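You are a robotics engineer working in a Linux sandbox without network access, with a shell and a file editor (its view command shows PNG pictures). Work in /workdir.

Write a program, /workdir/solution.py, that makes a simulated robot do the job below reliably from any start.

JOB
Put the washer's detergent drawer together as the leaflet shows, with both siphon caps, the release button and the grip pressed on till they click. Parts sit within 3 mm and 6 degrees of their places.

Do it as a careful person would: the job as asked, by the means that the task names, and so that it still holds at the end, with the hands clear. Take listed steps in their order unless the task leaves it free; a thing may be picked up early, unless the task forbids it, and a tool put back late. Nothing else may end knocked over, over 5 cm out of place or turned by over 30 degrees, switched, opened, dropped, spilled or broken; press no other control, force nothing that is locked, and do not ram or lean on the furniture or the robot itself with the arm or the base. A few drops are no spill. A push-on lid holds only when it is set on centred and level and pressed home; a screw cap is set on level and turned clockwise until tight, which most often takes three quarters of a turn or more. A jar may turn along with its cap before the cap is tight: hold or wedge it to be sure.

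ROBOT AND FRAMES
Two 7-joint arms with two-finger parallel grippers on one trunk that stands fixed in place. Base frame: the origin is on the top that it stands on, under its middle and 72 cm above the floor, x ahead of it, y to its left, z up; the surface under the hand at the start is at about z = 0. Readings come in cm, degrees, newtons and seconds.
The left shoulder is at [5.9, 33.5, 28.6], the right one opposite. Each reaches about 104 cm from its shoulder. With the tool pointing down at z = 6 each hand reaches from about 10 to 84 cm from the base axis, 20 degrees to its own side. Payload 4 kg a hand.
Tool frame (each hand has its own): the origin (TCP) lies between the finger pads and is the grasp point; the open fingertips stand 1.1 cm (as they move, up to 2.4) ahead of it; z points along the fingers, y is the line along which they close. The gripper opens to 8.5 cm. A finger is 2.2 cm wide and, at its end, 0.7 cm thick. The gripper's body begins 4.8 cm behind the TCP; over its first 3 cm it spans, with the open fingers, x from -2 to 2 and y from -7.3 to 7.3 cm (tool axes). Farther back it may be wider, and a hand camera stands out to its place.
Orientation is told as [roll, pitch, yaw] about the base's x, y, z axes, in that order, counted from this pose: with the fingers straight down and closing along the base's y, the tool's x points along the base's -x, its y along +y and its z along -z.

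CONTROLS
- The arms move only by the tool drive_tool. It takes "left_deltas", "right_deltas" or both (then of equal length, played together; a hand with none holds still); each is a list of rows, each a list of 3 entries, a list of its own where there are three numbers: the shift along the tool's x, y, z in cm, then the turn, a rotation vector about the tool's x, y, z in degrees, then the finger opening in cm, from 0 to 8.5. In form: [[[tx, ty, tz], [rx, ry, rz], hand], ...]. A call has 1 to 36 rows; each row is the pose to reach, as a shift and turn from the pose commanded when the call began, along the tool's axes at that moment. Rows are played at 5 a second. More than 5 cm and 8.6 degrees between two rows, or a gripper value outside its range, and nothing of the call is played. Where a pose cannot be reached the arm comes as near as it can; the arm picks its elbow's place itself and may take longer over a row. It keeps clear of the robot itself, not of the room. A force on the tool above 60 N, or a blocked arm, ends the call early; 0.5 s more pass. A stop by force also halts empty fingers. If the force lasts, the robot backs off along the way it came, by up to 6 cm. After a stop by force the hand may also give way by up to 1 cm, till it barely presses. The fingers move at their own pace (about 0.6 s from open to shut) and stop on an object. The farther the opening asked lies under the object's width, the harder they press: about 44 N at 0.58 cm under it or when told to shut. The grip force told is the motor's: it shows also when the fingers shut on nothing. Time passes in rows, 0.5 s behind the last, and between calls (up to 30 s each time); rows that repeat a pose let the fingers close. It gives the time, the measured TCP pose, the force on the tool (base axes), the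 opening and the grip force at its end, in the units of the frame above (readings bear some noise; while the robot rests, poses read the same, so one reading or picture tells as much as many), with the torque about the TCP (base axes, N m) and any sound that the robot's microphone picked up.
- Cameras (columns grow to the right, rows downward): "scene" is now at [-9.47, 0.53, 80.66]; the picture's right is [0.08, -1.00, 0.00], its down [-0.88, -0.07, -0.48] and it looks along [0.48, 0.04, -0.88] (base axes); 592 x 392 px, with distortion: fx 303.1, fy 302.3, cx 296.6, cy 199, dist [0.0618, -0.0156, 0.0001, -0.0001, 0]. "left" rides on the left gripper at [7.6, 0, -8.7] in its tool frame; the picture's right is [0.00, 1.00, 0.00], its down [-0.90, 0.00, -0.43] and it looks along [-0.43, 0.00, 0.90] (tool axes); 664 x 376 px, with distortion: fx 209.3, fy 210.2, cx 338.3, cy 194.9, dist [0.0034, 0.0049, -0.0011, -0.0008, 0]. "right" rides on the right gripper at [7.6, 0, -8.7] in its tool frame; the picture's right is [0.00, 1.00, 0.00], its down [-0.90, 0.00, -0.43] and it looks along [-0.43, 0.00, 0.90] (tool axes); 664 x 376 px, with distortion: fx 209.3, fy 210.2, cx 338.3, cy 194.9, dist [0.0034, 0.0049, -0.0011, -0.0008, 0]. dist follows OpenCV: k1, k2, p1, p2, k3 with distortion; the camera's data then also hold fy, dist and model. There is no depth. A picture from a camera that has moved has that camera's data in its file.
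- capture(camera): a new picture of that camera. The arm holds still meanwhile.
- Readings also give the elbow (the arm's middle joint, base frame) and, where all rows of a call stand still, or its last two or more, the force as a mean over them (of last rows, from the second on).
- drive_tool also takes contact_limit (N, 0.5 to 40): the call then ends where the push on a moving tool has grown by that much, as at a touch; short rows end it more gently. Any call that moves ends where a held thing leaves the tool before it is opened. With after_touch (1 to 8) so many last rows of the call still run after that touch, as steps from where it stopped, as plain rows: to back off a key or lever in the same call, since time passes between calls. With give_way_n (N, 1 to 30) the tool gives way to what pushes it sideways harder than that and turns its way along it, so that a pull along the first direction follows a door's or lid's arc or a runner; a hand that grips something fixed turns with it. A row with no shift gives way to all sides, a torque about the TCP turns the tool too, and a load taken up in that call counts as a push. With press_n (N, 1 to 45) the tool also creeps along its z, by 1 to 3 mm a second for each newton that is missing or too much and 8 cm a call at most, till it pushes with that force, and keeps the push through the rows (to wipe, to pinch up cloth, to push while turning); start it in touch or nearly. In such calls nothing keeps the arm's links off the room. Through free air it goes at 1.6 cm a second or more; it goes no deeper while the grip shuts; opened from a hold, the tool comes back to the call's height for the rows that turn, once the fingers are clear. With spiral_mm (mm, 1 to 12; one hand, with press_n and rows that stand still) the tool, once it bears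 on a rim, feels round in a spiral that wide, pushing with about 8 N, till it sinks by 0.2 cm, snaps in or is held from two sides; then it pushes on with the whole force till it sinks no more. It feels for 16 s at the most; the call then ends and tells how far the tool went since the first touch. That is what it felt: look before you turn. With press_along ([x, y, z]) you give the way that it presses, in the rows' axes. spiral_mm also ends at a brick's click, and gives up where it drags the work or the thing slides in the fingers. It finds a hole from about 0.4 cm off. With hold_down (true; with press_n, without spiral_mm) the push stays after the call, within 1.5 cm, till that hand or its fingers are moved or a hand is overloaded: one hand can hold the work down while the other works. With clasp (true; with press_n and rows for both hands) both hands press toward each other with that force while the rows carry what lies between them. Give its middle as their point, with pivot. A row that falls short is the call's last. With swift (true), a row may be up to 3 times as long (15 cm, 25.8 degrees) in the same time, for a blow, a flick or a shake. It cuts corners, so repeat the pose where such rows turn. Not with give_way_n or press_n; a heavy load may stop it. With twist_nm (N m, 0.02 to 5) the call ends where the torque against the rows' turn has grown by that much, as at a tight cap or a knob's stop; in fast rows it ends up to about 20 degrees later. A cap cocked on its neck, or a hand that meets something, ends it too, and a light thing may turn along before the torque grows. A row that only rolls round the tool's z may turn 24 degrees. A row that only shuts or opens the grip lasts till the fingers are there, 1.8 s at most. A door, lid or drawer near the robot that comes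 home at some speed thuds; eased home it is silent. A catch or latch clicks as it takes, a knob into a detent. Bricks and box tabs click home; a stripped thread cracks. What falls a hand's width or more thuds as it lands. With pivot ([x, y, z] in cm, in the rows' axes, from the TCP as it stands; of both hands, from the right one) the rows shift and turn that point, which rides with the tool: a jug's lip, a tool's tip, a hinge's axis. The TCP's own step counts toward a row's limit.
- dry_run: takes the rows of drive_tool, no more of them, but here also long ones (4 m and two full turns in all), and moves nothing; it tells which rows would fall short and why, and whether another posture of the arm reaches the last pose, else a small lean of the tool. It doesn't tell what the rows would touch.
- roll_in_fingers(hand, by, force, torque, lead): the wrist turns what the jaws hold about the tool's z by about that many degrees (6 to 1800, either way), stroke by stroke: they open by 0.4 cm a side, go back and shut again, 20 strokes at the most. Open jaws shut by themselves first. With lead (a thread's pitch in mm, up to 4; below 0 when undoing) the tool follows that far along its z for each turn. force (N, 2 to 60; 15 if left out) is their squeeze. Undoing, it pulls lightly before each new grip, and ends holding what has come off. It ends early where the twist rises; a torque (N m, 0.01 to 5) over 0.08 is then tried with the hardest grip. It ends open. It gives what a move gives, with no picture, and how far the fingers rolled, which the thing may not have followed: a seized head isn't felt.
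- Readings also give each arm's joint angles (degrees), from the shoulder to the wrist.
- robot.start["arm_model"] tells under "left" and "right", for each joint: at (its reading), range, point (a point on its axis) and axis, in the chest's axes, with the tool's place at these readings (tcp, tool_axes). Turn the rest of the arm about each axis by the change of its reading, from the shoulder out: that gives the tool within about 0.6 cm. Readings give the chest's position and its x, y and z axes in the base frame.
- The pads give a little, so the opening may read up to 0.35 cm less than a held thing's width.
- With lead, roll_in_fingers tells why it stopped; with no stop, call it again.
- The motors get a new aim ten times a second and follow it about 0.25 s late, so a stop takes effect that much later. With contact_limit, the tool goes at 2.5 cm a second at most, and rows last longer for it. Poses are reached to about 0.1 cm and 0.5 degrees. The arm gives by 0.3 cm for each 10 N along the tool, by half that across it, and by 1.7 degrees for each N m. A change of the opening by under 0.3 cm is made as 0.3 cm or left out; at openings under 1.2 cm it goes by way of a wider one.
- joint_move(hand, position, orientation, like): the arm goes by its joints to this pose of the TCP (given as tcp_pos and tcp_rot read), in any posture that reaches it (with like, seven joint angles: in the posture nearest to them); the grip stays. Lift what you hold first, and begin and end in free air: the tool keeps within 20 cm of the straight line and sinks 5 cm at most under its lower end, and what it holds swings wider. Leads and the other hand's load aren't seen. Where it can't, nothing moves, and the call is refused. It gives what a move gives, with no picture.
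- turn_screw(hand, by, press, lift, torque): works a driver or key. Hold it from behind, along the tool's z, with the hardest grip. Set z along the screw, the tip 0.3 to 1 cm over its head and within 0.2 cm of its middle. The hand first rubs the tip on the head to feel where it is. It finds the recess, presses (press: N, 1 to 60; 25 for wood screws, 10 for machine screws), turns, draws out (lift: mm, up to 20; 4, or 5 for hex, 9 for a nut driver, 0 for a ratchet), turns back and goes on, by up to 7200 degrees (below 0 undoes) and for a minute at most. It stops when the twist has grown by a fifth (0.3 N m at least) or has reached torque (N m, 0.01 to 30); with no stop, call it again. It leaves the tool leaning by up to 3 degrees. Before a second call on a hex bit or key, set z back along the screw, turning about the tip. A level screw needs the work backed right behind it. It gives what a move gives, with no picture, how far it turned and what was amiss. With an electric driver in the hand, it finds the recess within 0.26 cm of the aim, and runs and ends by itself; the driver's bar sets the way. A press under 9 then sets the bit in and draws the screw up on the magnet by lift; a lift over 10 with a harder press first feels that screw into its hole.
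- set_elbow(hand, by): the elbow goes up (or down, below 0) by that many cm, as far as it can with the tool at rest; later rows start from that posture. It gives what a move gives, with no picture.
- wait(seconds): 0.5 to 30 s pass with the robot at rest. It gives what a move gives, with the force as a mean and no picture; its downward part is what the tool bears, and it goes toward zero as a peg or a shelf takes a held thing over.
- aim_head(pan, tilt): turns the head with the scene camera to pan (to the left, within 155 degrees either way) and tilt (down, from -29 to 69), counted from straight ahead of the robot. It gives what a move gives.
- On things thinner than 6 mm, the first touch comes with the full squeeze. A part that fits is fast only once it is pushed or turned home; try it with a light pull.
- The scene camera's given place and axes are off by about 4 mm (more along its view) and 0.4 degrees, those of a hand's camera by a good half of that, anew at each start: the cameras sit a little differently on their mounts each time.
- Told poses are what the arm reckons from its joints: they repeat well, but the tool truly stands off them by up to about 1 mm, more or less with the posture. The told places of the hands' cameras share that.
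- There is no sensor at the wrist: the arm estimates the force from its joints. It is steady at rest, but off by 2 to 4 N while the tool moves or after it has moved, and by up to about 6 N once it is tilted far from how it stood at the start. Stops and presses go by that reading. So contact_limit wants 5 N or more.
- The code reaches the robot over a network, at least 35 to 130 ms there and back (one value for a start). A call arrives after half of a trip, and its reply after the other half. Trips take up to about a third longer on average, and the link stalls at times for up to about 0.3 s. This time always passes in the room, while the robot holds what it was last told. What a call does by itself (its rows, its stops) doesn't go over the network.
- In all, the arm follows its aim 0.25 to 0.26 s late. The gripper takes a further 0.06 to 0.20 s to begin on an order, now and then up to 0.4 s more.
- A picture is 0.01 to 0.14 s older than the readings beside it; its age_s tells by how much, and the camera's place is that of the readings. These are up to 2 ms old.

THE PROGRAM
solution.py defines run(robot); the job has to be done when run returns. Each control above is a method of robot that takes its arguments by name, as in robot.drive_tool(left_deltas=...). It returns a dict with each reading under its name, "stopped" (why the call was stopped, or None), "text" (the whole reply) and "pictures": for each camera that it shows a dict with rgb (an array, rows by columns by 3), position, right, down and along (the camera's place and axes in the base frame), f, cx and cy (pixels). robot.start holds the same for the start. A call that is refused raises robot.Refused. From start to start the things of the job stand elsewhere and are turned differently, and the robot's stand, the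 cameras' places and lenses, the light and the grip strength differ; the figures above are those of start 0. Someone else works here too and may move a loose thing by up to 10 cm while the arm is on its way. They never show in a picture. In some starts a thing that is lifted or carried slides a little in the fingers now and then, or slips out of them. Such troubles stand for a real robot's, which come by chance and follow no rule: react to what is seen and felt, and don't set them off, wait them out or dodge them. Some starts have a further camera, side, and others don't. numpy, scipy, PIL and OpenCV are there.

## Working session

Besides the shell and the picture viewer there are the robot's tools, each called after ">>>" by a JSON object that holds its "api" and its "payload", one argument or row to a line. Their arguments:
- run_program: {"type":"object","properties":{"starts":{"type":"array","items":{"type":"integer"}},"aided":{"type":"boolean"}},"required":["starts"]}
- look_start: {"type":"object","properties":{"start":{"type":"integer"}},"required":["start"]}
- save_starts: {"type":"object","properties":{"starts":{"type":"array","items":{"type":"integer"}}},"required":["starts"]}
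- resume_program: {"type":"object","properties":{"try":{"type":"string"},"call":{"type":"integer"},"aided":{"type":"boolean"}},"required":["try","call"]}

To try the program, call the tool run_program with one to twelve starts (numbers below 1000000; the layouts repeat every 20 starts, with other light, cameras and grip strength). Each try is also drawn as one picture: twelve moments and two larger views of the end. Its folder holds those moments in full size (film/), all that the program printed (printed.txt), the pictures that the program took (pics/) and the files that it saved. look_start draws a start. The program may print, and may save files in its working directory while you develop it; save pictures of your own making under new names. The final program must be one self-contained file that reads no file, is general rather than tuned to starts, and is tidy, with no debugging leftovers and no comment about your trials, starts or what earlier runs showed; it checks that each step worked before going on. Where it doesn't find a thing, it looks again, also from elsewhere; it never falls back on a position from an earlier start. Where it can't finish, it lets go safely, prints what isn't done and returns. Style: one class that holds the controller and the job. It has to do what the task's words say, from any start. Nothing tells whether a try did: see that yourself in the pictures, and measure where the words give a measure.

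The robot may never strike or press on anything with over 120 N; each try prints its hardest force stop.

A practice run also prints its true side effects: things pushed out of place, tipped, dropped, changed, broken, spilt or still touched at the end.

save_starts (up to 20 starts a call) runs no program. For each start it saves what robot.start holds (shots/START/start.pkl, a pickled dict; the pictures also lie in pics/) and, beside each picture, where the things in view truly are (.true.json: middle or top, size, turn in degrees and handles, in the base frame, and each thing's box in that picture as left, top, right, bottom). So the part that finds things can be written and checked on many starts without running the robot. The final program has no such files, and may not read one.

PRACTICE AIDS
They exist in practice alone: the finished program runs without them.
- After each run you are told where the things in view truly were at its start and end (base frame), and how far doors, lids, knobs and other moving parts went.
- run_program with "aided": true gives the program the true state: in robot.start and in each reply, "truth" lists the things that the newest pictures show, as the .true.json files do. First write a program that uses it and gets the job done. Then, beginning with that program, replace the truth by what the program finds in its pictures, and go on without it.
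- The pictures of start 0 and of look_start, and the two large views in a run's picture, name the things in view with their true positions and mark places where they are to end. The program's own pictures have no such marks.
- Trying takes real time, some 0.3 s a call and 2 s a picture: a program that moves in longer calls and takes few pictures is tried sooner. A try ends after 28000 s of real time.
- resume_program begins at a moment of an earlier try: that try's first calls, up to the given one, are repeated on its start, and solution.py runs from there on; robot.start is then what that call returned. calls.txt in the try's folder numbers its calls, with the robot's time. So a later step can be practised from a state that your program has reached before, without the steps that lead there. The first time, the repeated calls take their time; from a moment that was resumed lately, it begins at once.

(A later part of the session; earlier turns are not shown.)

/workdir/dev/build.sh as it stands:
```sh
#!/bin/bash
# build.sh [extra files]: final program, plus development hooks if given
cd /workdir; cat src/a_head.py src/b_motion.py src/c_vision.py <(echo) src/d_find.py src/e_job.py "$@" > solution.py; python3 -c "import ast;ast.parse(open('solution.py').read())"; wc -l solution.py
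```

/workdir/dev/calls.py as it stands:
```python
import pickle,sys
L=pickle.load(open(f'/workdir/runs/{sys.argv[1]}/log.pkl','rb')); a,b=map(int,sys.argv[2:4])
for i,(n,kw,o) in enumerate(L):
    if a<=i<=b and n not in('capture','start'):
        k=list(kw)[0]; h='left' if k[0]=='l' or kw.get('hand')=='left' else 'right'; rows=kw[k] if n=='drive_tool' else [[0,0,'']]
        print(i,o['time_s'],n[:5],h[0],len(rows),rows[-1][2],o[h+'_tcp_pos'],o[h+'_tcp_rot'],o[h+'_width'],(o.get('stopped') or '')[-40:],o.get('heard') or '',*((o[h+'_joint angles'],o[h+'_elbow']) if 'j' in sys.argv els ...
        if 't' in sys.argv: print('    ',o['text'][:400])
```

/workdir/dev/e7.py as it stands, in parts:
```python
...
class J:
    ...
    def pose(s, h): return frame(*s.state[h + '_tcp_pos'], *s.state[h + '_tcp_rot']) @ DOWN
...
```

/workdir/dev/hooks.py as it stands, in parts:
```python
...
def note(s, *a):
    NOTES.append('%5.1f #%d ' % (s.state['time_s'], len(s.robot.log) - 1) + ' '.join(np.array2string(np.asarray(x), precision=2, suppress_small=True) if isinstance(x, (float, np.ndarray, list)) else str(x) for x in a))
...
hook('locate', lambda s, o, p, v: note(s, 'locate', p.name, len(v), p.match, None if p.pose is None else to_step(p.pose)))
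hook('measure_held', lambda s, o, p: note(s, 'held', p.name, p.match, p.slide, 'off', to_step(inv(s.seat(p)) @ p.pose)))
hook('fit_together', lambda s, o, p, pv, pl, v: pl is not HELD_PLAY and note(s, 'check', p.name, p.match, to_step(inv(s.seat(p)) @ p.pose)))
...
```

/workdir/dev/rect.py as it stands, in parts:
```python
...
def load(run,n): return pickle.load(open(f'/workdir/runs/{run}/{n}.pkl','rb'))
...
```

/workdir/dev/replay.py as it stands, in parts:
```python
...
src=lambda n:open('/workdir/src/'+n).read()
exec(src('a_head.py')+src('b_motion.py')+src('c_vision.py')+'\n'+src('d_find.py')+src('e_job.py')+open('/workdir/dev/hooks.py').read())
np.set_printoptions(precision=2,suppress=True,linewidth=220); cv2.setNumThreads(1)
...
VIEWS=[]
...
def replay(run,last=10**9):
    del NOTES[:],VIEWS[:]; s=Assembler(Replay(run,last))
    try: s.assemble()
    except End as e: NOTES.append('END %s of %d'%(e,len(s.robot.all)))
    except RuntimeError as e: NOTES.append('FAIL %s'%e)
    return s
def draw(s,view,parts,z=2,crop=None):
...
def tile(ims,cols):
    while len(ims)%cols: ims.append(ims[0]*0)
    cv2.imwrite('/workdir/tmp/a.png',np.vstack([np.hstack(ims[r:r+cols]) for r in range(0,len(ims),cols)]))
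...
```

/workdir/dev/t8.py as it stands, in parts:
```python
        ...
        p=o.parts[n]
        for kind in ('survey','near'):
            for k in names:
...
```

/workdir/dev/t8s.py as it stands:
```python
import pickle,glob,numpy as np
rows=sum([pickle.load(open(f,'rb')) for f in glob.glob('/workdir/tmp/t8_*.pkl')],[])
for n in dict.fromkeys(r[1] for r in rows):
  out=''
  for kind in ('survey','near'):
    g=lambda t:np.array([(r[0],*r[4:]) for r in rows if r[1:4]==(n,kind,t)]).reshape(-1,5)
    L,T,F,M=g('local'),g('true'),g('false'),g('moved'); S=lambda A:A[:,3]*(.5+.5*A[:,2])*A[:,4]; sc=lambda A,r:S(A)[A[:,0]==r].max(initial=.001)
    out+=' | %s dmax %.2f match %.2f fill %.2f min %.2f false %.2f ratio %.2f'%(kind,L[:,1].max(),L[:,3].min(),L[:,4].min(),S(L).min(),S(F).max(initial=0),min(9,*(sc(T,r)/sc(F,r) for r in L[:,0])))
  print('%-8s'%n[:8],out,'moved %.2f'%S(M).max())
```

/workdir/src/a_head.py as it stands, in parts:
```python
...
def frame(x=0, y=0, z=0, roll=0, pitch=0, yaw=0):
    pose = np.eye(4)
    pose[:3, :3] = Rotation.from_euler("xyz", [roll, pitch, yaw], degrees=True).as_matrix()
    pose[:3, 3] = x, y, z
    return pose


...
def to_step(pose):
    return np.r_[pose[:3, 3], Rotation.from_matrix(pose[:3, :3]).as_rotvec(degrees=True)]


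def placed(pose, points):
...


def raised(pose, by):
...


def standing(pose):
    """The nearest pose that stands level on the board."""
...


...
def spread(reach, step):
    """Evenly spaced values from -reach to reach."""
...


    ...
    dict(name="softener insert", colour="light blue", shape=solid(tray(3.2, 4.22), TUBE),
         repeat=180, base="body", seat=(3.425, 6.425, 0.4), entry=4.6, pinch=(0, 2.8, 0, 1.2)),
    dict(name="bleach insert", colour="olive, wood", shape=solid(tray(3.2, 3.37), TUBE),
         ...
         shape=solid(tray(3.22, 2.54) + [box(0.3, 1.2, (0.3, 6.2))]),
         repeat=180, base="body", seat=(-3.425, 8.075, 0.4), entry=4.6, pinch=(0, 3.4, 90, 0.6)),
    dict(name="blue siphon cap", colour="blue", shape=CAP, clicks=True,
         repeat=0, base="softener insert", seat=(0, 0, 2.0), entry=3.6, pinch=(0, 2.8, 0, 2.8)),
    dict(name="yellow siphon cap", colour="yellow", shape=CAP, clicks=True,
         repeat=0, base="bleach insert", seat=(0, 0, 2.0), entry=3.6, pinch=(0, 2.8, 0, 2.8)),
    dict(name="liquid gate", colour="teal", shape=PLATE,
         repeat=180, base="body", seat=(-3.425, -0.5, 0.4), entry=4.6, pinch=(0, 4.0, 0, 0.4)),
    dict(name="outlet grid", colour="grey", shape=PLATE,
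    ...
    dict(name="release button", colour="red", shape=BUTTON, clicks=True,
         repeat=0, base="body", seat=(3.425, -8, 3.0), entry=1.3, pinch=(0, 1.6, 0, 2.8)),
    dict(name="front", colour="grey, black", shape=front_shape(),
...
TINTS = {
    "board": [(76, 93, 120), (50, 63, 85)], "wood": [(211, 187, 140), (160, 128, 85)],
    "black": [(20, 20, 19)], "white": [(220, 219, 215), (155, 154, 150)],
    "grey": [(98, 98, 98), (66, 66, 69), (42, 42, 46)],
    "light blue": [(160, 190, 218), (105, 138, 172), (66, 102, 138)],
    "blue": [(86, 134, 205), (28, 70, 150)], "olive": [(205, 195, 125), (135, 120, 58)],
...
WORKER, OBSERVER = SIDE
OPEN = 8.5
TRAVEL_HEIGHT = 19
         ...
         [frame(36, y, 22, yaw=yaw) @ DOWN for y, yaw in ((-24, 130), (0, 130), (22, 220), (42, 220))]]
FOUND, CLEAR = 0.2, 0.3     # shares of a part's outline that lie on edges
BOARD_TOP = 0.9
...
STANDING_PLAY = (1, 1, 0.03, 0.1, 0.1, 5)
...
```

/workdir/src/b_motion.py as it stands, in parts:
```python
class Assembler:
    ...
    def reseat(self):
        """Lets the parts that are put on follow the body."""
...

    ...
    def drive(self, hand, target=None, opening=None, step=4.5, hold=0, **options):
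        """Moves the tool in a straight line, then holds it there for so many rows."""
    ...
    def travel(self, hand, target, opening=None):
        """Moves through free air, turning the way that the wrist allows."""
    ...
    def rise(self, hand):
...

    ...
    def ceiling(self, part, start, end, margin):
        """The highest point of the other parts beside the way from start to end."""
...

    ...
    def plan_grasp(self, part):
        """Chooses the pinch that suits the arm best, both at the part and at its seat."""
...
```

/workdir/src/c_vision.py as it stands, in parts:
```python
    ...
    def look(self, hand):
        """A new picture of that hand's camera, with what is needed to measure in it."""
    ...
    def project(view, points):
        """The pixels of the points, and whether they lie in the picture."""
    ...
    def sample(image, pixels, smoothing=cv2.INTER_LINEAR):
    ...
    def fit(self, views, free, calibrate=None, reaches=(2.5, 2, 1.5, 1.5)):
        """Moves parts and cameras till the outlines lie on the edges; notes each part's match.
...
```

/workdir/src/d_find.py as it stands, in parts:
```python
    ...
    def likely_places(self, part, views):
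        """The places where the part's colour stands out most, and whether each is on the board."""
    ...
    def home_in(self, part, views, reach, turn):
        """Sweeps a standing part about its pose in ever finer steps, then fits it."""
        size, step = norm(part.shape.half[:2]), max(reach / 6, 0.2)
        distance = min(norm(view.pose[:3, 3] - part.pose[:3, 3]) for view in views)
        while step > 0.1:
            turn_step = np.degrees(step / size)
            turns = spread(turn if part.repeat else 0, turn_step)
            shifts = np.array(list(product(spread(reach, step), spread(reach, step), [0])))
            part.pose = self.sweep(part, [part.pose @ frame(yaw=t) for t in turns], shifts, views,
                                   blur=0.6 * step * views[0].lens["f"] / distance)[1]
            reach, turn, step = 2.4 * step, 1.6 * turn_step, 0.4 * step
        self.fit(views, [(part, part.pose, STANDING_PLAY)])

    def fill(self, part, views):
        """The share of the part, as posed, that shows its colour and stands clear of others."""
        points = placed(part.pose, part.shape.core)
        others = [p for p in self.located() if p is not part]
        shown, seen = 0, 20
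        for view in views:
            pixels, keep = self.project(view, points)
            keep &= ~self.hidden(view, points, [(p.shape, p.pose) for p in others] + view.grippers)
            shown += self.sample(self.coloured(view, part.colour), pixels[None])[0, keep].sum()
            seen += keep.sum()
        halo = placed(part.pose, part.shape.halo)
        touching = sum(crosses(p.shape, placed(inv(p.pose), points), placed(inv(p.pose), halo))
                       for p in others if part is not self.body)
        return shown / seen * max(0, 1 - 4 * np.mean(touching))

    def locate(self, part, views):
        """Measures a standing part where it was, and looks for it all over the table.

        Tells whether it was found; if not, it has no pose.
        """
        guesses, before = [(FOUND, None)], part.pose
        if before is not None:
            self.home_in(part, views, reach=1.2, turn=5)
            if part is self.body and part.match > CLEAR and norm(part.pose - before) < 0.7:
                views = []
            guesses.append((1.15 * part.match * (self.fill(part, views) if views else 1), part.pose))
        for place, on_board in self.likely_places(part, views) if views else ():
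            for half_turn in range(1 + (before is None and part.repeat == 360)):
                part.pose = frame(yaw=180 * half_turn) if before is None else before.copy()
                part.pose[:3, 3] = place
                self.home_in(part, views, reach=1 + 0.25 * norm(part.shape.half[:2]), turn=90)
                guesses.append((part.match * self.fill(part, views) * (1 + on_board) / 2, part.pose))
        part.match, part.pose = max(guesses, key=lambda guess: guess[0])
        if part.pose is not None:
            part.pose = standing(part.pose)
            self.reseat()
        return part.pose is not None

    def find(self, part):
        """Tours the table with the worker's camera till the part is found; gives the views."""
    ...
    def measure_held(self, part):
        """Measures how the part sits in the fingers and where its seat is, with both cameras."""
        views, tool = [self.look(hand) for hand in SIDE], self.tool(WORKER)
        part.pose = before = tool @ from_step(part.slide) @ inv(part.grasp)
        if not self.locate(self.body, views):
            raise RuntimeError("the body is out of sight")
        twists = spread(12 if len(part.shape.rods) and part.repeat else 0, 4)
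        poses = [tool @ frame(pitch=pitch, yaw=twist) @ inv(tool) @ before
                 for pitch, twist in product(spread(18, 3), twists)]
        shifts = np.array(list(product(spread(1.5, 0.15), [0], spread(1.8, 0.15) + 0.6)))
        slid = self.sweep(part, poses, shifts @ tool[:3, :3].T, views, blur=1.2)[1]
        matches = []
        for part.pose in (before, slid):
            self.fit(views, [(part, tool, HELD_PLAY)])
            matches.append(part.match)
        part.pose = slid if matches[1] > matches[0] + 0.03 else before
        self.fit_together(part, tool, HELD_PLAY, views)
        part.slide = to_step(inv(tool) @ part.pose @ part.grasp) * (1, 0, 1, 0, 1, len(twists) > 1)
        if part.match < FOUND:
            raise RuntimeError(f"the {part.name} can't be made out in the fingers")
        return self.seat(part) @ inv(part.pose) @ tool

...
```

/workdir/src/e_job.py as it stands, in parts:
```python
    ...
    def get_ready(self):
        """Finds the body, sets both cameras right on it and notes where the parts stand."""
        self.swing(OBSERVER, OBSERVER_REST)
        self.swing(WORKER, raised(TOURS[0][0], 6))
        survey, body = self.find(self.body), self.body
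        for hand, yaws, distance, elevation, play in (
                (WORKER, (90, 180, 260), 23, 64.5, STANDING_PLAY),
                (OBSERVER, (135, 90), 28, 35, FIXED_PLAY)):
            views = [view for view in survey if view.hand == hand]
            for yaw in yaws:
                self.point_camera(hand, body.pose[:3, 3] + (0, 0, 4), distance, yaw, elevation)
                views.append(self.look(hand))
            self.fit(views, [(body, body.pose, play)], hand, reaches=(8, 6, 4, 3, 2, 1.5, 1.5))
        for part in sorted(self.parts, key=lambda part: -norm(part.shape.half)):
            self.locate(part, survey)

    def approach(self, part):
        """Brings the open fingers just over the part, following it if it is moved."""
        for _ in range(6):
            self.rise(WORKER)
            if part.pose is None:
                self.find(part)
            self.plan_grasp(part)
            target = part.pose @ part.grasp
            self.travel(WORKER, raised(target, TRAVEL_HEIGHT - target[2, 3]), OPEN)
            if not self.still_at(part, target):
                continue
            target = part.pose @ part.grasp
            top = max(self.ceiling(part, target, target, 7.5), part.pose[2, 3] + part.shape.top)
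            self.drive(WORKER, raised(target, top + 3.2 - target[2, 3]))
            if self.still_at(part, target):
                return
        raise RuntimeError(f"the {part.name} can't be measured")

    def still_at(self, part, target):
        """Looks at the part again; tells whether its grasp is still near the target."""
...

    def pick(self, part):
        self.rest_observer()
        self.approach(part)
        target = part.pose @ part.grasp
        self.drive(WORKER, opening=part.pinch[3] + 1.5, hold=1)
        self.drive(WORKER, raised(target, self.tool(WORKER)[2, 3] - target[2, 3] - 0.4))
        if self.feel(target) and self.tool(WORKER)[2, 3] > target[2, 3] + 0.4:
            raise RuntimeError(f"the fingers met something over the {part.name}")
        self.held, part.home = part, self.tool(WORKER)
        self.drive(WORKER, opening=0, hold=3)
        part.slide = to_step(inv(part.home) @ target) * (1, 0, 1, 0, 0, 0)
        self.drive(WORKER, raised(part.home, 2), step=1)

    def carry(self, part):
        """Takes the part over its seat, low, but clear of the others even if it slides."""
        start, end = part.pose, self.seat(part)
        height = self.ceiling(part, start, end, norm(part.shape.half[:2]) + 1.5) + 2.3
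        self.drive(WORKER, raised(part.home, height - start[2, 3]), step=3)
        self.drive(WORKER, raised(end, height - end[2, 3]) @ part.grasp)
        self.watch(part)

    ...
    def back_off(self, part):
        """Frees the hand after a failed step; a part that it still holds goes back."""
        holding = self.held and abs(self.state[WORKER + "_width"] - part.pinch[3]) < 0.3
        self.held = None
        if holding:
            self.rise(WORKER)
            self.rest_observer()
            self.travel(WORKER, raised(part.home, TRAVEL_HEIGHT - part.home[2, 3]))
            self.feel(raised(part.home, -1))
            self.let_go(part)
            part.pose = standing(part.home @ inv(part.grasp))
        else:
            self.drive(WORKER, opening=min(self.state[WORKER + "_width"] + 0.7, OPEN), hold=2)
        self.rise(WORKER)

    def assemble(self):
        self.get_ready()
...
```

```bash
cd /workdir && python3 - <<'E'
p='src/d_find.py'; s=open(p).read()
a=s.index('        guesses, before = [(FOUND'); b=s.index('        part.match, part.pose = max(')
s=s[:a]+'''        guesses, before = [(FOUND, None)], part.pose
        if before is not None:
            self.home_in(part, views, reach=1.2, turn=5)
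            guesses.append((1.15 * part.match * self.fill(part, views), part.pose))
        for place, on_board in self.likely_places(part, views):
            for half_turn in range(1 + (before is None and part.repeat == 360)):
                part.pose = frame(yaw=180 * half_turn) if before is None else before.copy()
                part.pose[:3, 3] = place
                self.home_in(part, views, reach=1 + 0.25 * norm(part.shape.half[:2]), turn=90)
                score = part.match * self.fill(part, views) * (1 if on_board else 0.5)
                guesses.append((score, part.pose))
'''+s[b:]
s=s.replace('''        if not self.locate(self.body, views):
            raise RuntimeError("the body is out of sight")
''','''        self.home_in(self.body, views, reach=1.2, turn=5)
        if self.body.match < CLEAR and not self.locate(self.body, views):
            raise RuntimeError("the body is out of sight")
        self.reseat()
''')
s=s.replace("spread(1.8, 0.15) + 0.6","spread(2.4, 0.15) + 1.2")
s=s.replace('''        if part.pose is not None:
            part.pose = standing(part.pose)
            self.reseat()
        return part.pose is not None
''','''        return part.pose is not None
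''')
s=s.replace('''        self.fit(views, [(part, part.pose, STANDING_PLAY)])

    def fill''','''        self.fit(views, [(part, part.pose, STANDING_PLAY)])
        part.pose = standing(part.pose)

    def fill''')
open(p,'w').write(s)
p='src/a_head.py'; s=open(p).read()
s=s.replace("FOUND, CLEAR = 0.2, 0.3 ","FOUND, CLEAR = 0.18, 0.45 ")
s=s.replace("entry=4.6, pinch=(0, 2.8, 0, 1.2)","entry=4.6, pinch=(0, 2.25, 0, 1.2)")
s=s.replace("pinch=(0, 3.4, 90, 0.6)","pinch=(0, 2.2, 90, 0.6)")
s=s.replace("pinch=(0, 2.8, 0, 2.8)","pinch=(0, 1.9, 0, 2.8)")
s=s.replace("pinch=(0, 4.0, 0, 0.4)","pinch=(0, 2.9, 0, 0.4)")
s=s.replace("pinch=(0, 1.6, 0, 2.8)","pinch=(0, 1.2, 0, 2.8)")
open(p,'w').write(s)
p='src/e_job.py'; s=open(p).read()
s=s.replace("+ 1.5) + 2.3","+ 1.5) + 3")
s=s.replace('''            self.find(self.body)
        if not part.seated:''','''            self.find(self.body)
            self.reseat()
        if not part.seated:''')
s=s.replace('''            self.drive(WORKER, opening=min(self.state[WORKER + "_width"] + 0.7, OPEN), hold=2)
''','''            self.drive(WORKER, opening=min(self.state[WORKER + "_width"] + 0.7, OPEN), hold=2)
            if not part.seated:
                part.pose = None
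''')
open(p,'w').write(s)
p='dev/hooks.py'; s=open(p).read()
s=s.replace("note(s, 'held', p.name, p.match, p.slide,","note(s, 'held', p.name, p.match, p.slide, 'body', s.body.match,")
open(p,'w').write(s)
E
dev/build.sh dev/hooks.py; grep -n "pinch=" src/a_head.py | cut -c1-30,60-
```

```text
924 solution.py
181:         repeat=180, base=.4), entry=4.6, pinch=(0, 2.25, 0, 1.2)),
183:         repeat=180, base=0.4), entry=4.6, pinch=(0, 2.25, 0, 1.2)),
186:         repeat=180, base=0.4), entry=4.6, pinch=(0, 2.2, 90, 0.6)),
188:         repeat=0, base="s2.0), entry=3.6, pinch=(0, 1.9, 0, 2.8)),
190:         repeat=0, base="b0), entry=3.6, pinch=(0, 1.9, 0, 2.8)),
192:         repeat=180, base=.4), entry=4.6, pinch=(0, 2.9, 0, 0.4)),
194:         repeat=180, base=.4), entry=4.6, pinch=(0, 2.9, 0, 0.4)),
196:         repeat=0, base="bentry=1.3, pinch=(0, 1.2, 0, 2.8)),
198:         repeat=360, base= entry=4.8, pinch=(0.5, 5.7, 0, 1.4)),
200:         repeat=180, base=entry=1.0, pinch=(0, 0.2, 0, 2.4)),
```

>>> {"api": "run_program", "payload": {
  "starts": [52,53,54,55,60,68]
}}

```text
start 52: the program ran to its end; ended at 406 s after 294 calls; force stops 0; side effects: none; picture: runs/013_start52/film.png
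truly, at the start (base frame, cm): softener insert middle [40.7, 30.5, 3.7], turned -90.0 degrees; bleach insert middle [40.7, 13.0, 3.7], turned -90.0 degrees; prewash insert middle [40.7, -16.5, 4.0], turned -90.0 degrees; liquid gate middle [30.5, -14.0, 4.2], turned -90.0 degrees; outlet grid middle [30.5, -20.0, 4.2], turned -90.0 degrees; dispenser front middle [26.3, 33.0, 4.7], turned -90.0 degrees; blue siphon cap middle [41.0, 21.5, 3.3], turned -90.0 degrees; yellow siphon cap middle [41.0, 4.8, 3.3], turned -90.0 degrees; release button middle [21.5, -17.0, 2.5], turned -90.0 degrees; dispenser grip middle [36.5, 40.0, 1.8], turned -90.0 degrees; detergent drawer leaflet middle [58.0, 9.0, 13.3], turned -92.0 degrees; dispenser body middle [27.0, 14.0, 3.4], turned -90.0 degrees; blue work board middle [31.5, 10.0, 1.1], turned -90.0 degrees; blue sun tee middle [52.6, -38.2, 3.5], its own corners (two of the hem, then the upper outer ends) [[43.5, -35.9, 0.5], [61.7, -34.0, 0.6], [57.6, -37.5, 0.5], [48.8, -39.4, 0.5]], the middle of its top edge [59.1, -41.2, 1.5], 19% lying open
truly, at the end (base frame, cm): softener insert middle [30.5, 19.9, 4.1], turned -90.0 degrees; bleach insert middle [30.5, 11.9, 4.1], turned -90.0 degrees; prewash insert middle [23.6, 21.5, 4.4], turned -90.0 degrees; liquid gate middle [30.5, -14.0, 4.2], turned -90.0 degrees; outlet grid middle [30.5, -20.0, 4.2], turned -90.0 degrees; dispenser front middle [26.3, 33.0, 4.7], turned -90.0 degrees; blue siphon cap middle [41.0, 21.5, 3.3], turned -90.0 degrees; yellow siphon cap middle [41.0, 4.8, 3.3], turned -90.0 degrees; release button middle [21.5, -17.0, 2.5], turned -90.0 degrees; dispenser grip middle [36.5, 40.0, 1.8], turned -90.0 degrees; dispenser body middle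 [27.0, 14.0, 3.4], turned -90.0 degrees; detergent drawer leaflet middle [58.0, 9.0, 13.3], turned -92.0 degrees; blue work board middle [31.5, 10.0, 1.1], turned -90.0 degrees; folded orange tee middle [53.5, 56.5, 4.0], turned -89.0 degrees; folded yellow tee middle [54.5, 56.9, 1.9], turned -91.0 degrees; teal work board middle [54.0, 57.0, 0.5], turned -90.0 degrees
Trouble: the blue siphon cap can't be measured.
Trouble: the blue siphon cap can't be measured.
Trouble: the blue siphon cap can't be measured.
Trouble: the blue siphon cap can't be measured.
Not done, as the blue siphon cap could not be put on. Not put on: blue siphon cap, yellow siphon cap, liquid gate, outlet grid, release button, front, grip.
cpu 46 pecks {}

start 53: the program ran to its end; ended at 413 s after 294 calls; force stops 0; side effects: none; picture: runs/013_start53/film.png
truly, at the start (base frame, cm): softener insert middle [40.7, 30.5, 3.7], turned -90.0 degrees; bleach insert middle [40.7, 13.0, 3.7], turned -90.0 degrees; prewash insert middle [40.7, -16.5, 4.0], turned -90.0 degrees; liquid gate middle [30.5, -14.0, 4.2], turned -90.0 degrees; outlet grid middle [30.5, -20.0, 4.2], turned -90.0 degrees; dispenser front middle [26.3, 33.0, 4.7], turned -90.0 degrees; blue siphon cap middle [41.0, 21.5, 3.3], turned -90.0 degrees; yellow siphon cap middle [41.0, 4.8, 3.3], turned -90.0 degrees; release button middle [21.5, -17.0, 2.5], turned -90.0 degrees; dispenser grip middle [36.5, 40.0, 1.8], turned -90.0 degrees; detergent drawer leaflet middle [57.6, 10.3, 13.3], turned -89.0 degrees; dispenser body middle [27.0, 14.0, 3.4], turned -90.0 degrees; blue work board middle [31.5, 10.0, 1.1], turned -90.0 degrees; blue sun tee middle [52.6, -38.2, 3.5], its own corners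 (two of the hem, then the upper outer ends) [[43.5, -35.9, 0.5], [61.7, -34.0, 0.6], [57.6, -37.5, 0.5], [48.8, -39.4, 0.5]], the middle of its top edge [59.1, -41.2, 1.5], 19% lying open; laundry tray middle [52.5, -37.0, 2.5], turned 180.0 degrees
truly, at the end (base frame, cm): softener insert middle [30.5, 19.9, 4.1], turned -90.0 degrees; bleach insert middle [30.5, 11.8, 4.1], turned -90.0 degrees; prewash insert middle [23.7, 21.5, 4.4], turned -90.0 degrees; liquid gate middle [30.5, -14.0, 4.2], turned -90.0 degrees; outlet grid middle [30.5, -20.0, 4.2], turned -90.0 degrees; dispenser front middle [26.3, 33.0, 4.7], turned -90.0 degrees; blue siphon cap middle [41.0, 21.5, 3.3], turned -90.0 degrees; yellow siphon cap middle [41.0, 4.8, 3.3], turned -90.0 degrees; release button middle [21.5, -17.0, 2.5], turned -90.0 degrees; dispenser grip middle [36.5, 40.0, 1.8], turned -90.0 degrees; detergent drawer leaflet middle [57.6, 10.3, 13.3], turned -89.0 degrees; dispenser body middle [27.0, 14.0, 3.4], turned -90.0 degrees; blue work board middle [31.5, 10.0, 1.1], turned -90.0 degrees; folded orange tee middle [53.5, 56.5, 4.0], turned -89.0 degrees; folded yellow tee middle [54.5, 56.9, 1.9], turned -91.0 degrees; teal work board middle [54.0, 57.0, 0.5], turned -90.0 degrees
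Trouble: the blue siphon cap can't be measured.
Trouble: the blue siphon cap can't be measured.
Trouble: the blue siphon cap can't be measured.
Trouble: the blue siphon cap can't be measured.
Not done, as the blue siphon cap could not be put on. Not put on: blue siphon cap, yellow siphon cap, liquid gate, outlet grid, release button, front, grip.
cpu 47 pecks {}

start 54: the program ran to its end; ended at 387 s after 294 calls; force stops 0; side effects: none; picture: runs/013_start54/film.png
truly, at the start (base frame, cm): softener insert middle [40.7, 30.5, 3.7], turned -90.0 degrees; bleach insert middle [40.7, 13.0, 3.7], turned -90.0 degrees; prewash insert middle [40.7, -16.5, 4.0], turned -90.0 degrees; liquid gate middle [30.5, -14.0, 4.2], turned -90.0 degrees; outlet grid middle [30.5, -20.0, 4.2], turned -90.0 degrees; dispenser front middle [26.3, 33.0, 4.7], turned -90.0 degrees; blue siphon cap middle [41.0, 21.5, 3.3], turned -90.0 degrees; yellow siphon cap middle [41.0, 4.8, 3.3], turned -90.0 degrees; release button middle [21.5, -17.0, 2.5], turned -90.0 degrees; dispenser grip middle [36.5, 40.0, 1.8], turned -90.0 degrees; detergent drawer leaflet middle [57.5, 10.2, 13.3], turned -89.0 degrees; dispenser body middle [27.0, 14.0, 3.4], turned -90.0 degrees; blue work board middle [31.5, 10.0, 1.1], turned -90.0 degrees; blue sun tee middle [52.6, -38.2, 3.5], its own corners (two of the hem, then the upper outer ends) [[43.5, -35.9, 0.5], [61.7, -34.0, 0.6], [57.6, -37.5, 0.5], [48.8, -39.4, 0.5]], the middle of its top edge [59.1, -41.2, 1.5], 19% lying open; laundry tray middle [52.5, -37.0, 2.5], turned 180.0 degrees
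truly, at the end (base frame, cm): softener insert middle [30.5, 19.9, 4.1], turned -90.0 degrees; bleach insert middle [30.5, 11.9, 4.1], turned -90.0 degrees; prewash insert middle [23.7, 21.5, 4.4], turned -90.0 degrees; liquid gate middle [30.5, -14.0, 4.2], turned -90.0 degrees; outlet grid middle [30.5, -20.0, 4.2], turned -90.0 degrees; dispenser front middle [26.3, 33.0, 4.7], turned -90.0 degrees; blue siphon cap middle [41.0, 21.5, 3.3], turned -90.0 degrees; yellow siphon cap middle [41.0, 4.8, 3.3], turned -90.0 degrees; release button middle [21.5, -17.0, 2.5], turned -90.0 degrees; dispenser grip middle [36.5, 40.0, 1.8], turned -90.0 degrees; detergent drawer leaflet middle [57.5, 10.2, 13.3], turned -89.0 degrees; dispenser body middle [27.0, 14.0, 3.4], turned -90.0 degrees; blue work board middle [31.5, 10.0, 1.1], turned -90.0 degrees; folded orange tee middle [53.5, 56.5, 4.0], turned -89.0 degrees; folded yellow tee middle [54.5, 56.9, 1.9], turned -91.0 degrees; teal work board middle [54.0, 57.0, 0.5], turned -90.0 degrees
Trouble: the blue siphon cap can't be measured.
Trouble: the blue siphon cap can't be measured.
Trouble: the blue siphon cap can't be measured.
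Trouble: the blue siphon cap can't be measured.
Not done, as the blue siphon cap could not be put on. Not put on: blue siphon cap, yellow siphon cap, liquid gate, outlet grid, release button, front, grip.
cpu 45 pecks {}

start 55: the program ran to its end; ended at 405 s after 294 calls; force stops 0; side effects: none; picture: runs/013_start55/film.png
truly, at the start (base frame, cm): softener insert middle [40.7, 30.5, 3.7], turned -90.0 degrees; bleach insert middle [40.7, 13.0, 3.7], turned -90.0 degrees; prewash insert middle [40.7, -16.5, 4.0], turned -90.0 degrees; liquid gate middle [30.5, -14.0, 4.2], turned -90.0 degrees; outlet grid middle [30.5, -20.0, 4.2], turned -90.0 degrees; dispenser front middle [26.3, 33.0, 4.7], turned -90.0 degrees; blue siphon cap middle [41.0, 21.5, 3.3], turned -90.0 degrees; yellow siphon cap middle [41.0, 4.8, 3.3], turned -90.0 degrees; release button middle [21.5, -17.0, 2.5], turned -90.0 degrees; dispenser grip middle [36.5, 40.0, 1.8], turned -90.0 degrees; detergent drawer leaflet middle [57.5, 8.6, 13.3], turned -89.0 degrees; dispenser body middle [27.0, 14.0, 3.4], turned -90.0 degrees; blue work board middle [31.5, 10.0, 1.1], turned -90.0 degrees
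truly, at the end (base frame, cm): softener insert middle [30.5, 19.9, 4.1], turned -90.0 degrees; bleach insert middle [30.5, 11.9, 4.1], turned -90.0 degrees; prewash insert middle [23.6, 21.5, 4.4], turned -90.0 degrees; liquid gate middle [30.5, -14.0, 4.2], turned -90.0 degrees; outlet grid middle [30.5, -20.0, 4.2], turned -90.0 degrees; dispenser front middle [26.3, 33.0, 4.7], turned -90.0 degrees; blue siphon cap middle [41.0, 21.5, 3.3], turned -90.0 degrees; yellow siphon cap middle [41.0, 4.8, 3.3], turned -90.0 degrees; release button middle [21.5, -17.0, 2.5], turned -90.0 degrees; dispenser grip middle [36.5, 40.0, 1.8], turned -90.0 degrees; dispenser body middle [27.0, 14.0, 3.4], turned -90.0 degrees; detergent drawer leaflet middle [57.5, 8.6, 13.3], turned -89.0 degrees; blue work board middle [31.5, 10.0, 1.1], turned -90.0 degrees; folded orange tee middle [53.5, 56.6, 4.0], turned -89.0 degrees; folded yellow tee middle [54.5, 57.0, 1.9], turned -91.0 degrees; teal work board middle [54.0, 57.0, 0.5], turned -90.0 degrees
Trouble: the blue siphon cap can't be measured.
Trouble: the blue siphon cap can't be measured.
Trouble: the blue siphon cap can't be measured.
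Trouble: the blue siphon cap can't be measured.
Not done, as the blue siphon cap could not be put on. Not put on: blue siphon cap, yellow siphon cap, liquid gate, outlet grid, release button, front, grip.
cpu 46 pecks {}

start 60: the program ran to its end; ended at 397 s after 294 calls; force stops 0; side effects: none; picture: runs/013_start60/film.png
truly, at the start (base frame, cm): softener insert middle [40.7, 30.5, 3.7], turned -90.0 degrees; bleach insert middle [40.7, 13.0, 3.7], turned -90.0 degrees; prewash insert middle [40.7, -16.5, 4.0], turned -90.0 degrees; liquid gate middle [30.5, -14.0, 4.2], turned -90.0 degrees; outlet grid middle [30.5, -20.0, 4.2], turned -90.0 degrees; dispenser front middle [26.3, 33.0, 4.7], turned -90.0 degrees; blue siphon cap middle [41.0, 21.5, 3.3], turned -90.0 degrees; yellow siphon cap middle [41.0, 4.8, 3.3], turned -90.0 degrees; release button middle [21.5, -17.0, 2.5], turned -90.0 degrees; dispenser grip middle [36.5, 40.0, 1.8], turned -90.0 degrees; detergent drawer leaflet middle [57.5, 12.3, 13.3], turned -89.0 degrees; blue sun tee middle [52.7, -38.1, 3.5], its own corners (two of the hem, then the upper outer ends) [[43.5, -35.9, 0.5], [61.7, -34.0, 0.6], [57.6, -37.5, 0.5], [48.8, -39.3, 0.5]], the middle of its top edge [59.1, -41.1, 1.5], 19% lying open; laundry tray middle [52.5, -37.0, 2.5], turned -180.0 degrees; dispenser body middle [27.0, 14.0, 3.4], turned -90.0 degrees; blue work board middle [31.5, 10.0, 1.1], turned -90.0 degrees
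truly, at the end (base frame, cm): softener insert middle [30.5, 19.9, 4.1], turned -90.0 degrees; bleach insert middle [30.5, 11.8, 4.1], turned -90.0 degrees; prewash insert middle [23.6, 21.5, 4.4], turned -90.0 degrees; liquid gate middle [30.5, -14.0, 4.2], turned -90.0 degrees; outlet grid middle [30.5, -20.0, 4.2], turned -90.0 degrees; dispenser front middle [26.3, 33.0, 4.7], turned -90.0 degrees; blue siphon cap middle [41.0, 21.5, 3.3], turned -90.0 degrees; yellow siphon cap middle [41.0, 4.8, 3.3], turned -90.0 degrees; release button middle [21.5, -17.0, 2.5], turned -90.0 degrees; dispenser grip middle [36.5, 40.0, 1.8], turned -90.0 degrees; detergent drawer leaflet middle [57.5, 12.3, 13.3], turned -89.0 degrees; dispenser body middle [27.0, 14.0, 3.4], turned -90.0 degrees; blue work board middle [31.5, 10.0, 1.1], turned -90.0 degrees; folded orange tee middle [53.5, 56.6, 4.0], turned -89.0 degrees; folded yellow tee middle [54.5, 57.0, 1.9], turned -91.0 degrees; teal work board middle [54.0, 57.0, 0.5], turned -90.0 degrees
Trouble: the blue siphon cap can't be measured.
Trouble: the blue siphon cap can't be measured.
Trouble: the blue siphon cap can't be measured.
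Trouble: the blue siphon cap can't be measured.
Not done, as the blue siphon cap could not be put on. Not put on: blue siphon cap, yellow siphon cap, liquid gate, outlet grid, release button, front, grip.
cpu 47 pecks {}

start 68: the program ran to its end; ended at 495 s after 374 calls; force stops 0; side effects: none; picture: runs/013_start68/film.png
truly, at the start (base frame, cm): softener insert middle [40.7, 30.5, 3.7], turned -90.0 degrees; bleach insert middle [40.7, 13.0, 3.7], turned -90.0 degrees; prewash insert middle [40.7, -16.5, 4.0], turned -90.0 degrees; liquid gate middle [30.5, -14.0, 4.2], turned -90.0 degrees; outlet grid middle [30.5, -20.0, 4.2], turned -90.0 degrees; dispenser front middle [26.3, 33.0, 4.7], turned -90.0 degrees; blue siphon cap middle [41.0, 21.5, 3.3], turned -90.0 degrees; yellow siphon cap middle [41.0, 4.8, 3.3], turned -90.0 degrees; release button middle [21.5, -17.0, 2.5], turned -90.0 degrees; dispenser grip middle [36.5, 40.0, 1.8], turned -90.0 degrees; dispenser body middle [27.0, 14.0, 3.4], turned -90.0 degrees; blue work board middle [31.5, 10.0, 1.1], turned -90.0 degrees; detergent drawer leaflet middle [57.8, 11.5, 13.3], turned -92.0 degrees; blue sun tee middle [52.7, -38.1, 3.5], its own corners (two of the hem, then the upper outer ends) [[43.5, -35.9, 0.5], [61.7, -34.0, 0.6], [57.6, -37.5, 0.5], [48.8, -39.3, 0.5]], the middle of its top edge [59.1, -41.1, 1.5], 19% lying open; laundry tray middle [52.5, -37.0, 2.5], turned -180.0 degrees
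truly, at the end (base frame, cm): softener insert middle [30.5, 19.9, 4.1], turned -90.0 degrees; bleach insert middle [30.5, 11.9, 4.1], turned -90.0 degrees; prewash insert middle [23.7, 21.6, 4.4], turned -90.0 degrees; liquid gate middle [30.5, -14.0, 4.2], turned -90.0 degrees; outlet grid middle [30.5, -20.0, 4.2], turned -90.0 degrees; dispenser front middle [26.3, 33.0, 4.7], turned -90.0 degrees; blue siphon cap middle [30.5, 19.9, 5.7], turned -92.0 degrees; yellow siphon cap middle [41.0, 4.8, 3.3], turned -90.0 degrees; release button middle [21.5, -17.0, 2.5], turned -90.0 degrees; dispenser grip middle [36.5, 40.0, 1.8], turned -90.0 degrees; detergent drawer leaflet middle [57.8, 11.5, 13.3], turned -92.0 degrees; blue work board middle [31.5, 10.0, 1.1], turned -90.0 degrees; dispenser body middle [27.0, 14.0, 3.4], turned -90.0 degrees; blue sun tee middle [52.7, -38.1, 3.5], its own corners (two of the hem, then the upper outer ends) [[43.5, -35.9, 0.5], [61.7, -34.0, 0.6], [57.6, -37.5, 0.5], [48.8, -39.3, 0.5]], the middle of its top edge [59.1, -41.1, 1.5], 19% lying open; laundry tray middle [52.5, -37.0, 2.5], turned -180.0 degrees
Trouble: the blue siphon cap can't be measured.
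Trouble: the yellow siphon cap can't be measured.
Trouble: the yellow siphon cap can't be measured.
Trouble: the yellow siphon cap can't be measured.
Trouble: the yellow siphon cap can't be measured.
Not done, as the yellow siphon cap could not be put on. Not put on: yellow siphon cap, liquid gate, outlet grid, release button, front, grip.
cpu 53 pecks {}
```

```bash
cd /workdir && sed -n '11,44p' runs/013_start52/notes.txt | cut -c1-170; python3 dev/calls.py 013_start52 106 125
```

```text
 44.0 #18 locate release button 3 0.73 [ 21.47 -17.1    0.9    0.     0.    -0.57]
 44.0 #18 mounts [ 0.14  0.11 -0.32 -0.11 -0.12  0.  ] [-0.02  0.04 -0.27  0.06 -0.06  0.2 ]
 59.8 #22 locate softener insert 1 0.72 [40.77 30.41  0.9   0.    0.   -0.13]
 61.5 #24 locate softener insert 1 0.64 [40.76 30.38  0.9   0.    0.   -0.03]
 67.3 #27 feel False [-0.04 -0.05 -0.05] 
 75.7 #34 held softener insert 0.67 [ 0.01  0.   -0.11 -0.   -1.28  0.11] body 0.67 off [-0.07  0.07  9.13 -0.32  1.35 -0.09]
 82.0 #36 feel False [-0.01 -0.05 -0.05] 
 82.0 #38 held softener insert 0.72 [-0.01  0.   -0.08 -0.   -0.8  -0.  ] body 0.7 off [ 0.04 -0.04  5.32  0.17 -0.59  0.16]
 87.6 #40 feel False [-0.02  0.01 -0.  ] 
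 90.3 #41 feel True [-0.03  0.02  0.62] 
 94.7 #46 check softener insert 0.67 [ 0.04 -0.02  0.01  0.05  0.01  0.01]
 96.3 #47 == done softener insert
100.9 #50 locate bleach insert 1 0.8 [40.73 12.9   0.9   0.    0.   -0.18]
103.4 #52 locate bleach insert 1 0.85 [40.71 12.86  0.9   0.    0.   -0.1 ]
110.0 #55 feel False [ 0.06  0.02 -0.03] 
117.9 #62 held bleach insert 0.76 [-0.06 -0.    0.03 -0.   -0.3  -0.12] body 0.67 off [-0.04  0.01  7.58 -0.13  0.38  0.1 ]
123.4 #64 feel False [ 0.02  0.04 -0.05] 
123.4 #66 held bleach insert 0.77 [-0.06  0.   -0.02 -0.   -0.29 -0.23] body 0.67 off [ 0.03  0.    5.39 -0.05 -0.13  0.13]
128.8 #68 feel False [-0.03  0.01 -0.03] 
131.6 #69 feel True [-0.01 -0.05  0.66] 
135.9 #74 check bleach insert 0.59 [ 0.01 -0.02  0.    0.02  0.25 -0.73]
137.4 #75 == done bleach insert
142.9 #78 locate prewash insert 1 0.82 [ 40.66 -16.61   0.9    0.     0.    -0.1 ]
144.7 #80 locate prewash insert 1 0.81 [ 40.63 -16.57   0.9    0.     0.    -0.36]
150.2 #83 feel False [ 0.02  0.   -0.02] 
159.8 #90 held prewash insert 0.67 [-0.06 -0.   -0.06  0.   -0.69 -0.  ] body 0.63 off [-0.03  0.06  8.55  0.49 -0.28 -0.04]
163.6 #92 feel False [-0.01 -0.01 -0.07] 
163.6 #94 held prewash insert 0.72 [-0.03 -0.   -0.05 -0.   -0.06 -0.  ] body 0.62 off [ 0.01 -0.1   5.31 -0.61  0.09 -0.19]
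166.8 #96 feel False [-0.05  0.03 -0.07] 
169.6 #97 feel True [ 0.01 -0.    0.6 ] 
174.2 #102 check prewash insert 0.55 [ 0.04 -0.02  0.04  0.52 -0.1  -0.1 ]
175.6 #103 == done prewash insert
182.3 #106 locate blue siphon cap 1 0.18 None
187.6 #112 locate blue siphon cap 3 0.44 [41.09 21.43  0.9   0.    0.    0.8 ]
107 184.0 drive l 4 8.5 [32.99, 34.04, 23.99] [0.2, 0.0, 180.0] 8.47  
109 185.9 drive l 5 8.5 [32.96, 12.02, 23.97] [-0.2, -0.2, 180.0] 8.47  
111 187.6 drive l 5 8.5 [33.02, -10.07, 23.95] [-0.3, -0.3, -179.9] 8.47  
113 190.4 drive l 8 8.5 [41.15, 21.47, 18.95] [0.3, 0.0, -179.1] 8.47  
115 192.0 drive l 4 8.5 [33.01, 34.1, 23.99] [0.2, 0.4, 180.0] 8.47  
117 194.6 drive l 5 8.5 [32.97, 12.05, 23.93] [0.0, 0.0, 179.9] 8.47  
119 196.5 drive l 5 8.5 [33.01, -9.98, 23.95] [-0.1, 0.0, 179.9] 8.47  
121 199.8 drive l 8 8.5 [41.08, 21.39, 19.02] [0.1, 0.2, -179.2] 8.47  
123 201.4 drive l 4 8.5 [32.95, 33.91, 24.01] [0.3, 0.2, -179.7] 8.47  
125 204.1 drive l 5 8.5 [32.98, 12.05, 23.99] [-0.1, -0.2, -179.7] 8.47  
```

```bash
cd /workdir && cat > dev/t9.py <<'E'
__name__='x'
exec(open('/workdir/dev/replay.py').read())
ims=[]
for run,last,k,pos in (('013_start52',106,3,(41,21.5)),('013_start55',106,3,(41,21.5))):
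    s=replay(run,last); v=VIEWS[-1]; p=s.parts[k]; p.pose=frame(*pos,.9); s.home_in(p,[v],1.2,5); print(to_step(p.pose),p.match,s.fill(p,[v]))
    px,keep=s.project(v,placed(p.pose,p.shape.core)); print(np.percentile(s.sample(v.image,px[None])[0],(20,50,80),axis=0).round().tolist(), {n:int((s.sample(np.float32(v.colours==i),px[None])>.5).sum()) for i,n in enumerate(TINTS)})
    ims.append(draw(s,v,[p],5,(p.pose[:3,3],400,400)))
tile(ims,2)
E
python3 dev/t9.py
```

```text
[40.94 21.32  0.9   0.    0.   -0.11] 0.31262791704739196 0.17349853515625
[[78.0, 111.0, 157.0], [119.0, 149.0, 189.0], [134.0, 161.0, 195.0]] {'board': 5, 'wood': 0, 'black': 0, 'white': 0, 'grey': 0, 'light blue': 240, 'blue': 55, 'olive': 0, 'yellow': 0, 'red': 0, 'green': 0, 'teal': 0}
[40.83 21.62  0.9   0.    0.   -0.04] 0.2762250416135863 0.3084808349609375
[[85.0, 112.0, 166.0], [119.0, 145.0, 189.0], [137.0, 158.0, 196.0]] {'board': 1, 'wood': 0, 'black': 0, 'white': 0, 'grey': 0, 'light blue': 199, 'blue': 100, 'olive': 0, 'yellow': 0, 'red': 0, 'green': 0, 'teal': 0}
```

View /workdir/tmp/a.png

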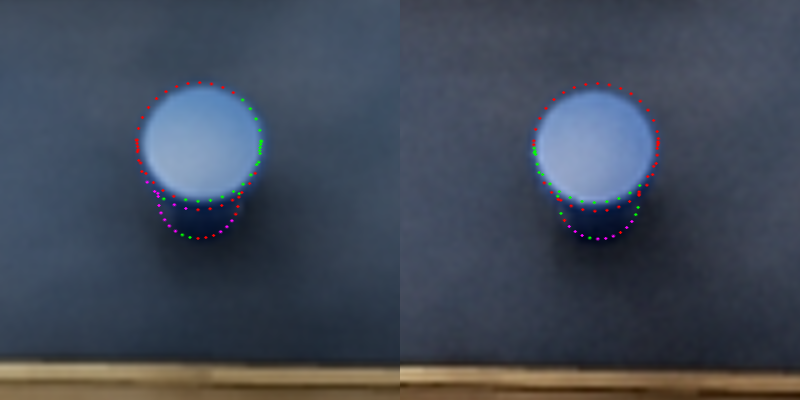

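```bash
cd /workdir && python3 - <<'E'
import pickle
L=pickle.load(open('/workdir/runs/010_start27/log.pkl','rb'))
print(list(dict.fromkeys(e['tag'] for e in L))[:14])
E
sed -i "s/for kind in ('survey','near')/for kind in ('survey','far','near')/" dev/t8.py dev/t8s.py
sed -i "s/ | %s dmax %.2f match %.2f fill %.2f min %.2f false %.2f ratio %.2f'%(kind,/ | %s d %.2f m %.2f f %.2f min %.2f F %.2f r %.1f'%(kind[0],/" dev/t8s.py
sed -i 's/colour="blue", shape=CAP/colour="blue, light blue", shape=CAP/; s/colour="yellow", shape=CAP/colour="yellow, olive", shape=CAP/' src/a_head.py
sed -i 's/return shown \/ seen \* max(0, 1 - 4 \* np.mean(touching))/return min(1, 0.2 + shown \/ seen) * max(0, 1 - 4 * np.mean(touching))/' src/d_find.py
time (python3 dev/t8.py 27 28 29 30 31 32 & python3 dev/t8.py 33 34 35 36 37 38; wait); python3 dev/t8s.py
```

```text
['survey', 'calib', 'softener:far', 'softener:near', 'softener:hover', 'softener:aim', 'softener:done', 'stat', 'bleach:far', 'bleach:near', 'bleach:hover', 'bleach:aim', 'bleach:done', 'prewash:far']
softener  | s d 0.21 m 0.61 f 0.58 min 0.44 F 0.10 r 4.3 | f d 0.13 m 0.67 f 0.48 min 0.35 F 0.08 r 9.0 | n d 0.12 m 0.79 f 0.74 min 0.58 F 0.07 r 8.5 moved 0.39
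bleach i  | s d 0.18 m 0.50 f 1.00 min 0.50 F 0.35 r 2.0 | f d 0.12 m 0.67 f 1.00 min 0.67 F 0.16 r 0.0 | n d 0.14 m 0.65 f 0.98 min 0.65 F 0.13 r 3.0 moved 0.54
prewash   | s d 0.16 m 0.63 f 0.90 min 0.63 F 0.00 r 9.0 | f d 0.12 m 0.61 f 1.00 min 0.61 F 0.00 r 9.0 | n d 0.16 m 0.64 f 1.00 min 0.64 F 0.00 r 9.0 moved 0.40
blue sip  | s d 0.22 m 0.55 f 0.95 min 0.55 F 0.02 r 9.0 | f d 0.25 m 0.33 f 0.69 min 0.33 F 0.06 r 7.4 | n d 0.19 m 0.36 f 1.00 min 0.36 F 0.01 r 9.0 moved 0.14
yellow s  | s d 0.22 m 0.58 f 1.00 min 0.58 F 0.00 r 9.0 | f d 0.13 m 0.62 f 1.00 min 0.62 F 0.05 r 9.0 | n d 0.16 m 0.49 f 1.00 min 0.49 F 0.02 r 9.0 moved 0.17
liquid g  | s d 0.21 m 0.47 f 0.73 min 0.34 F 0.15 r 3.5 | f d 0.91 m 0.32 f 0.82 min 0.29 F 0.00 r 9.0 | n d 0.15 m 0.37 f 0.99 min 0.37 F 0.00 r 9.0 moved 0.36
outlet g  | s d 0.57 m 0.39 f 0.88 min 0.35 F 0.20 r 2.1 | f d 0.84 m 0.34 f 0.41 min 0.19 F 0.17 r 0.0 | n d 0.15 m 0.41 f 0.92 min 0.41 F 0.12 r 0.0 moved 0.30
release   | s d 0.18 m 0.63 f 1.00 min 0.63 F 0.00 r 9.0 | f d 0.19 m 0.53 f 1.00 min 0.53 F 0.00 r 9.0 | n d 0.13 m 0.43 f 1.00 min 0.43 F 0.00 r 9.0 moved 0.05
front     | s d 0.22 m 0.47 f 0.94 min 0.47 F 0.56 r 1.3 | f d 0.19 m 0.43 f 0.58 min 0.29 F 0.00 r 9.0 | n d 0.12 m 0.39 f 0.86 min 0.36 F 0.00 r 9.0 moved 0.43
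grip      | s d 0.43 m 0.53 f 1.00 min 0.53 F 0.24 r 2.4 | f d 0.39 m 0.59 f 1.00 min 0.59 F 0.00 r 9.0 | n d 0.61 m 0.63 f 0.81 min 0.52 F 0.15 r 2.1 moved 0.37
real	2m25.067s
user	4m37.702s
sys	0m4.746s
```

```bash
cd /workdir && python3 - <<'E'
p='src/e_job.py'; s=open(p).read()
a=s.index('    def approach'); b=s.index('    def pick')
s=s[:a]+'''    def approach(self, part):
        """Brings the open fingers just over the part, following it if it is moved."""
        for _ in range(5):
            self.rise(WORKER)
            if part.pose is None:
                self.find(part)
            self.plan_grasp(part)
            target = part.pose @ part.grasp
            top = max(self.ceiling(part, target, target, 7.5), part.pose[2, 3] + part.shape.top)
            self.travel(WORKER, raised(target, TRAVEL_HEIGHT - target[2, 3]), OPEN)
            self.drive(WORKER, raised(target, top + 3.2 - target[2, 3]))
            if self.locate(part, [self.look(WORKER)]):
                self.plan_grasp(part)
                change = to_step(inv(target) @ part.pose @ part.grasp)
                if norm(change[:3]) < 1 and norm(change[3:]) < 10:
                    return
        raise RuntimeError(f"the {part.name} can't be measured")

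'''+s[b:]
open(p,'w').write(s)
E
dev/build.sh dev/hooks.py
```

```text
916 solution.py
```

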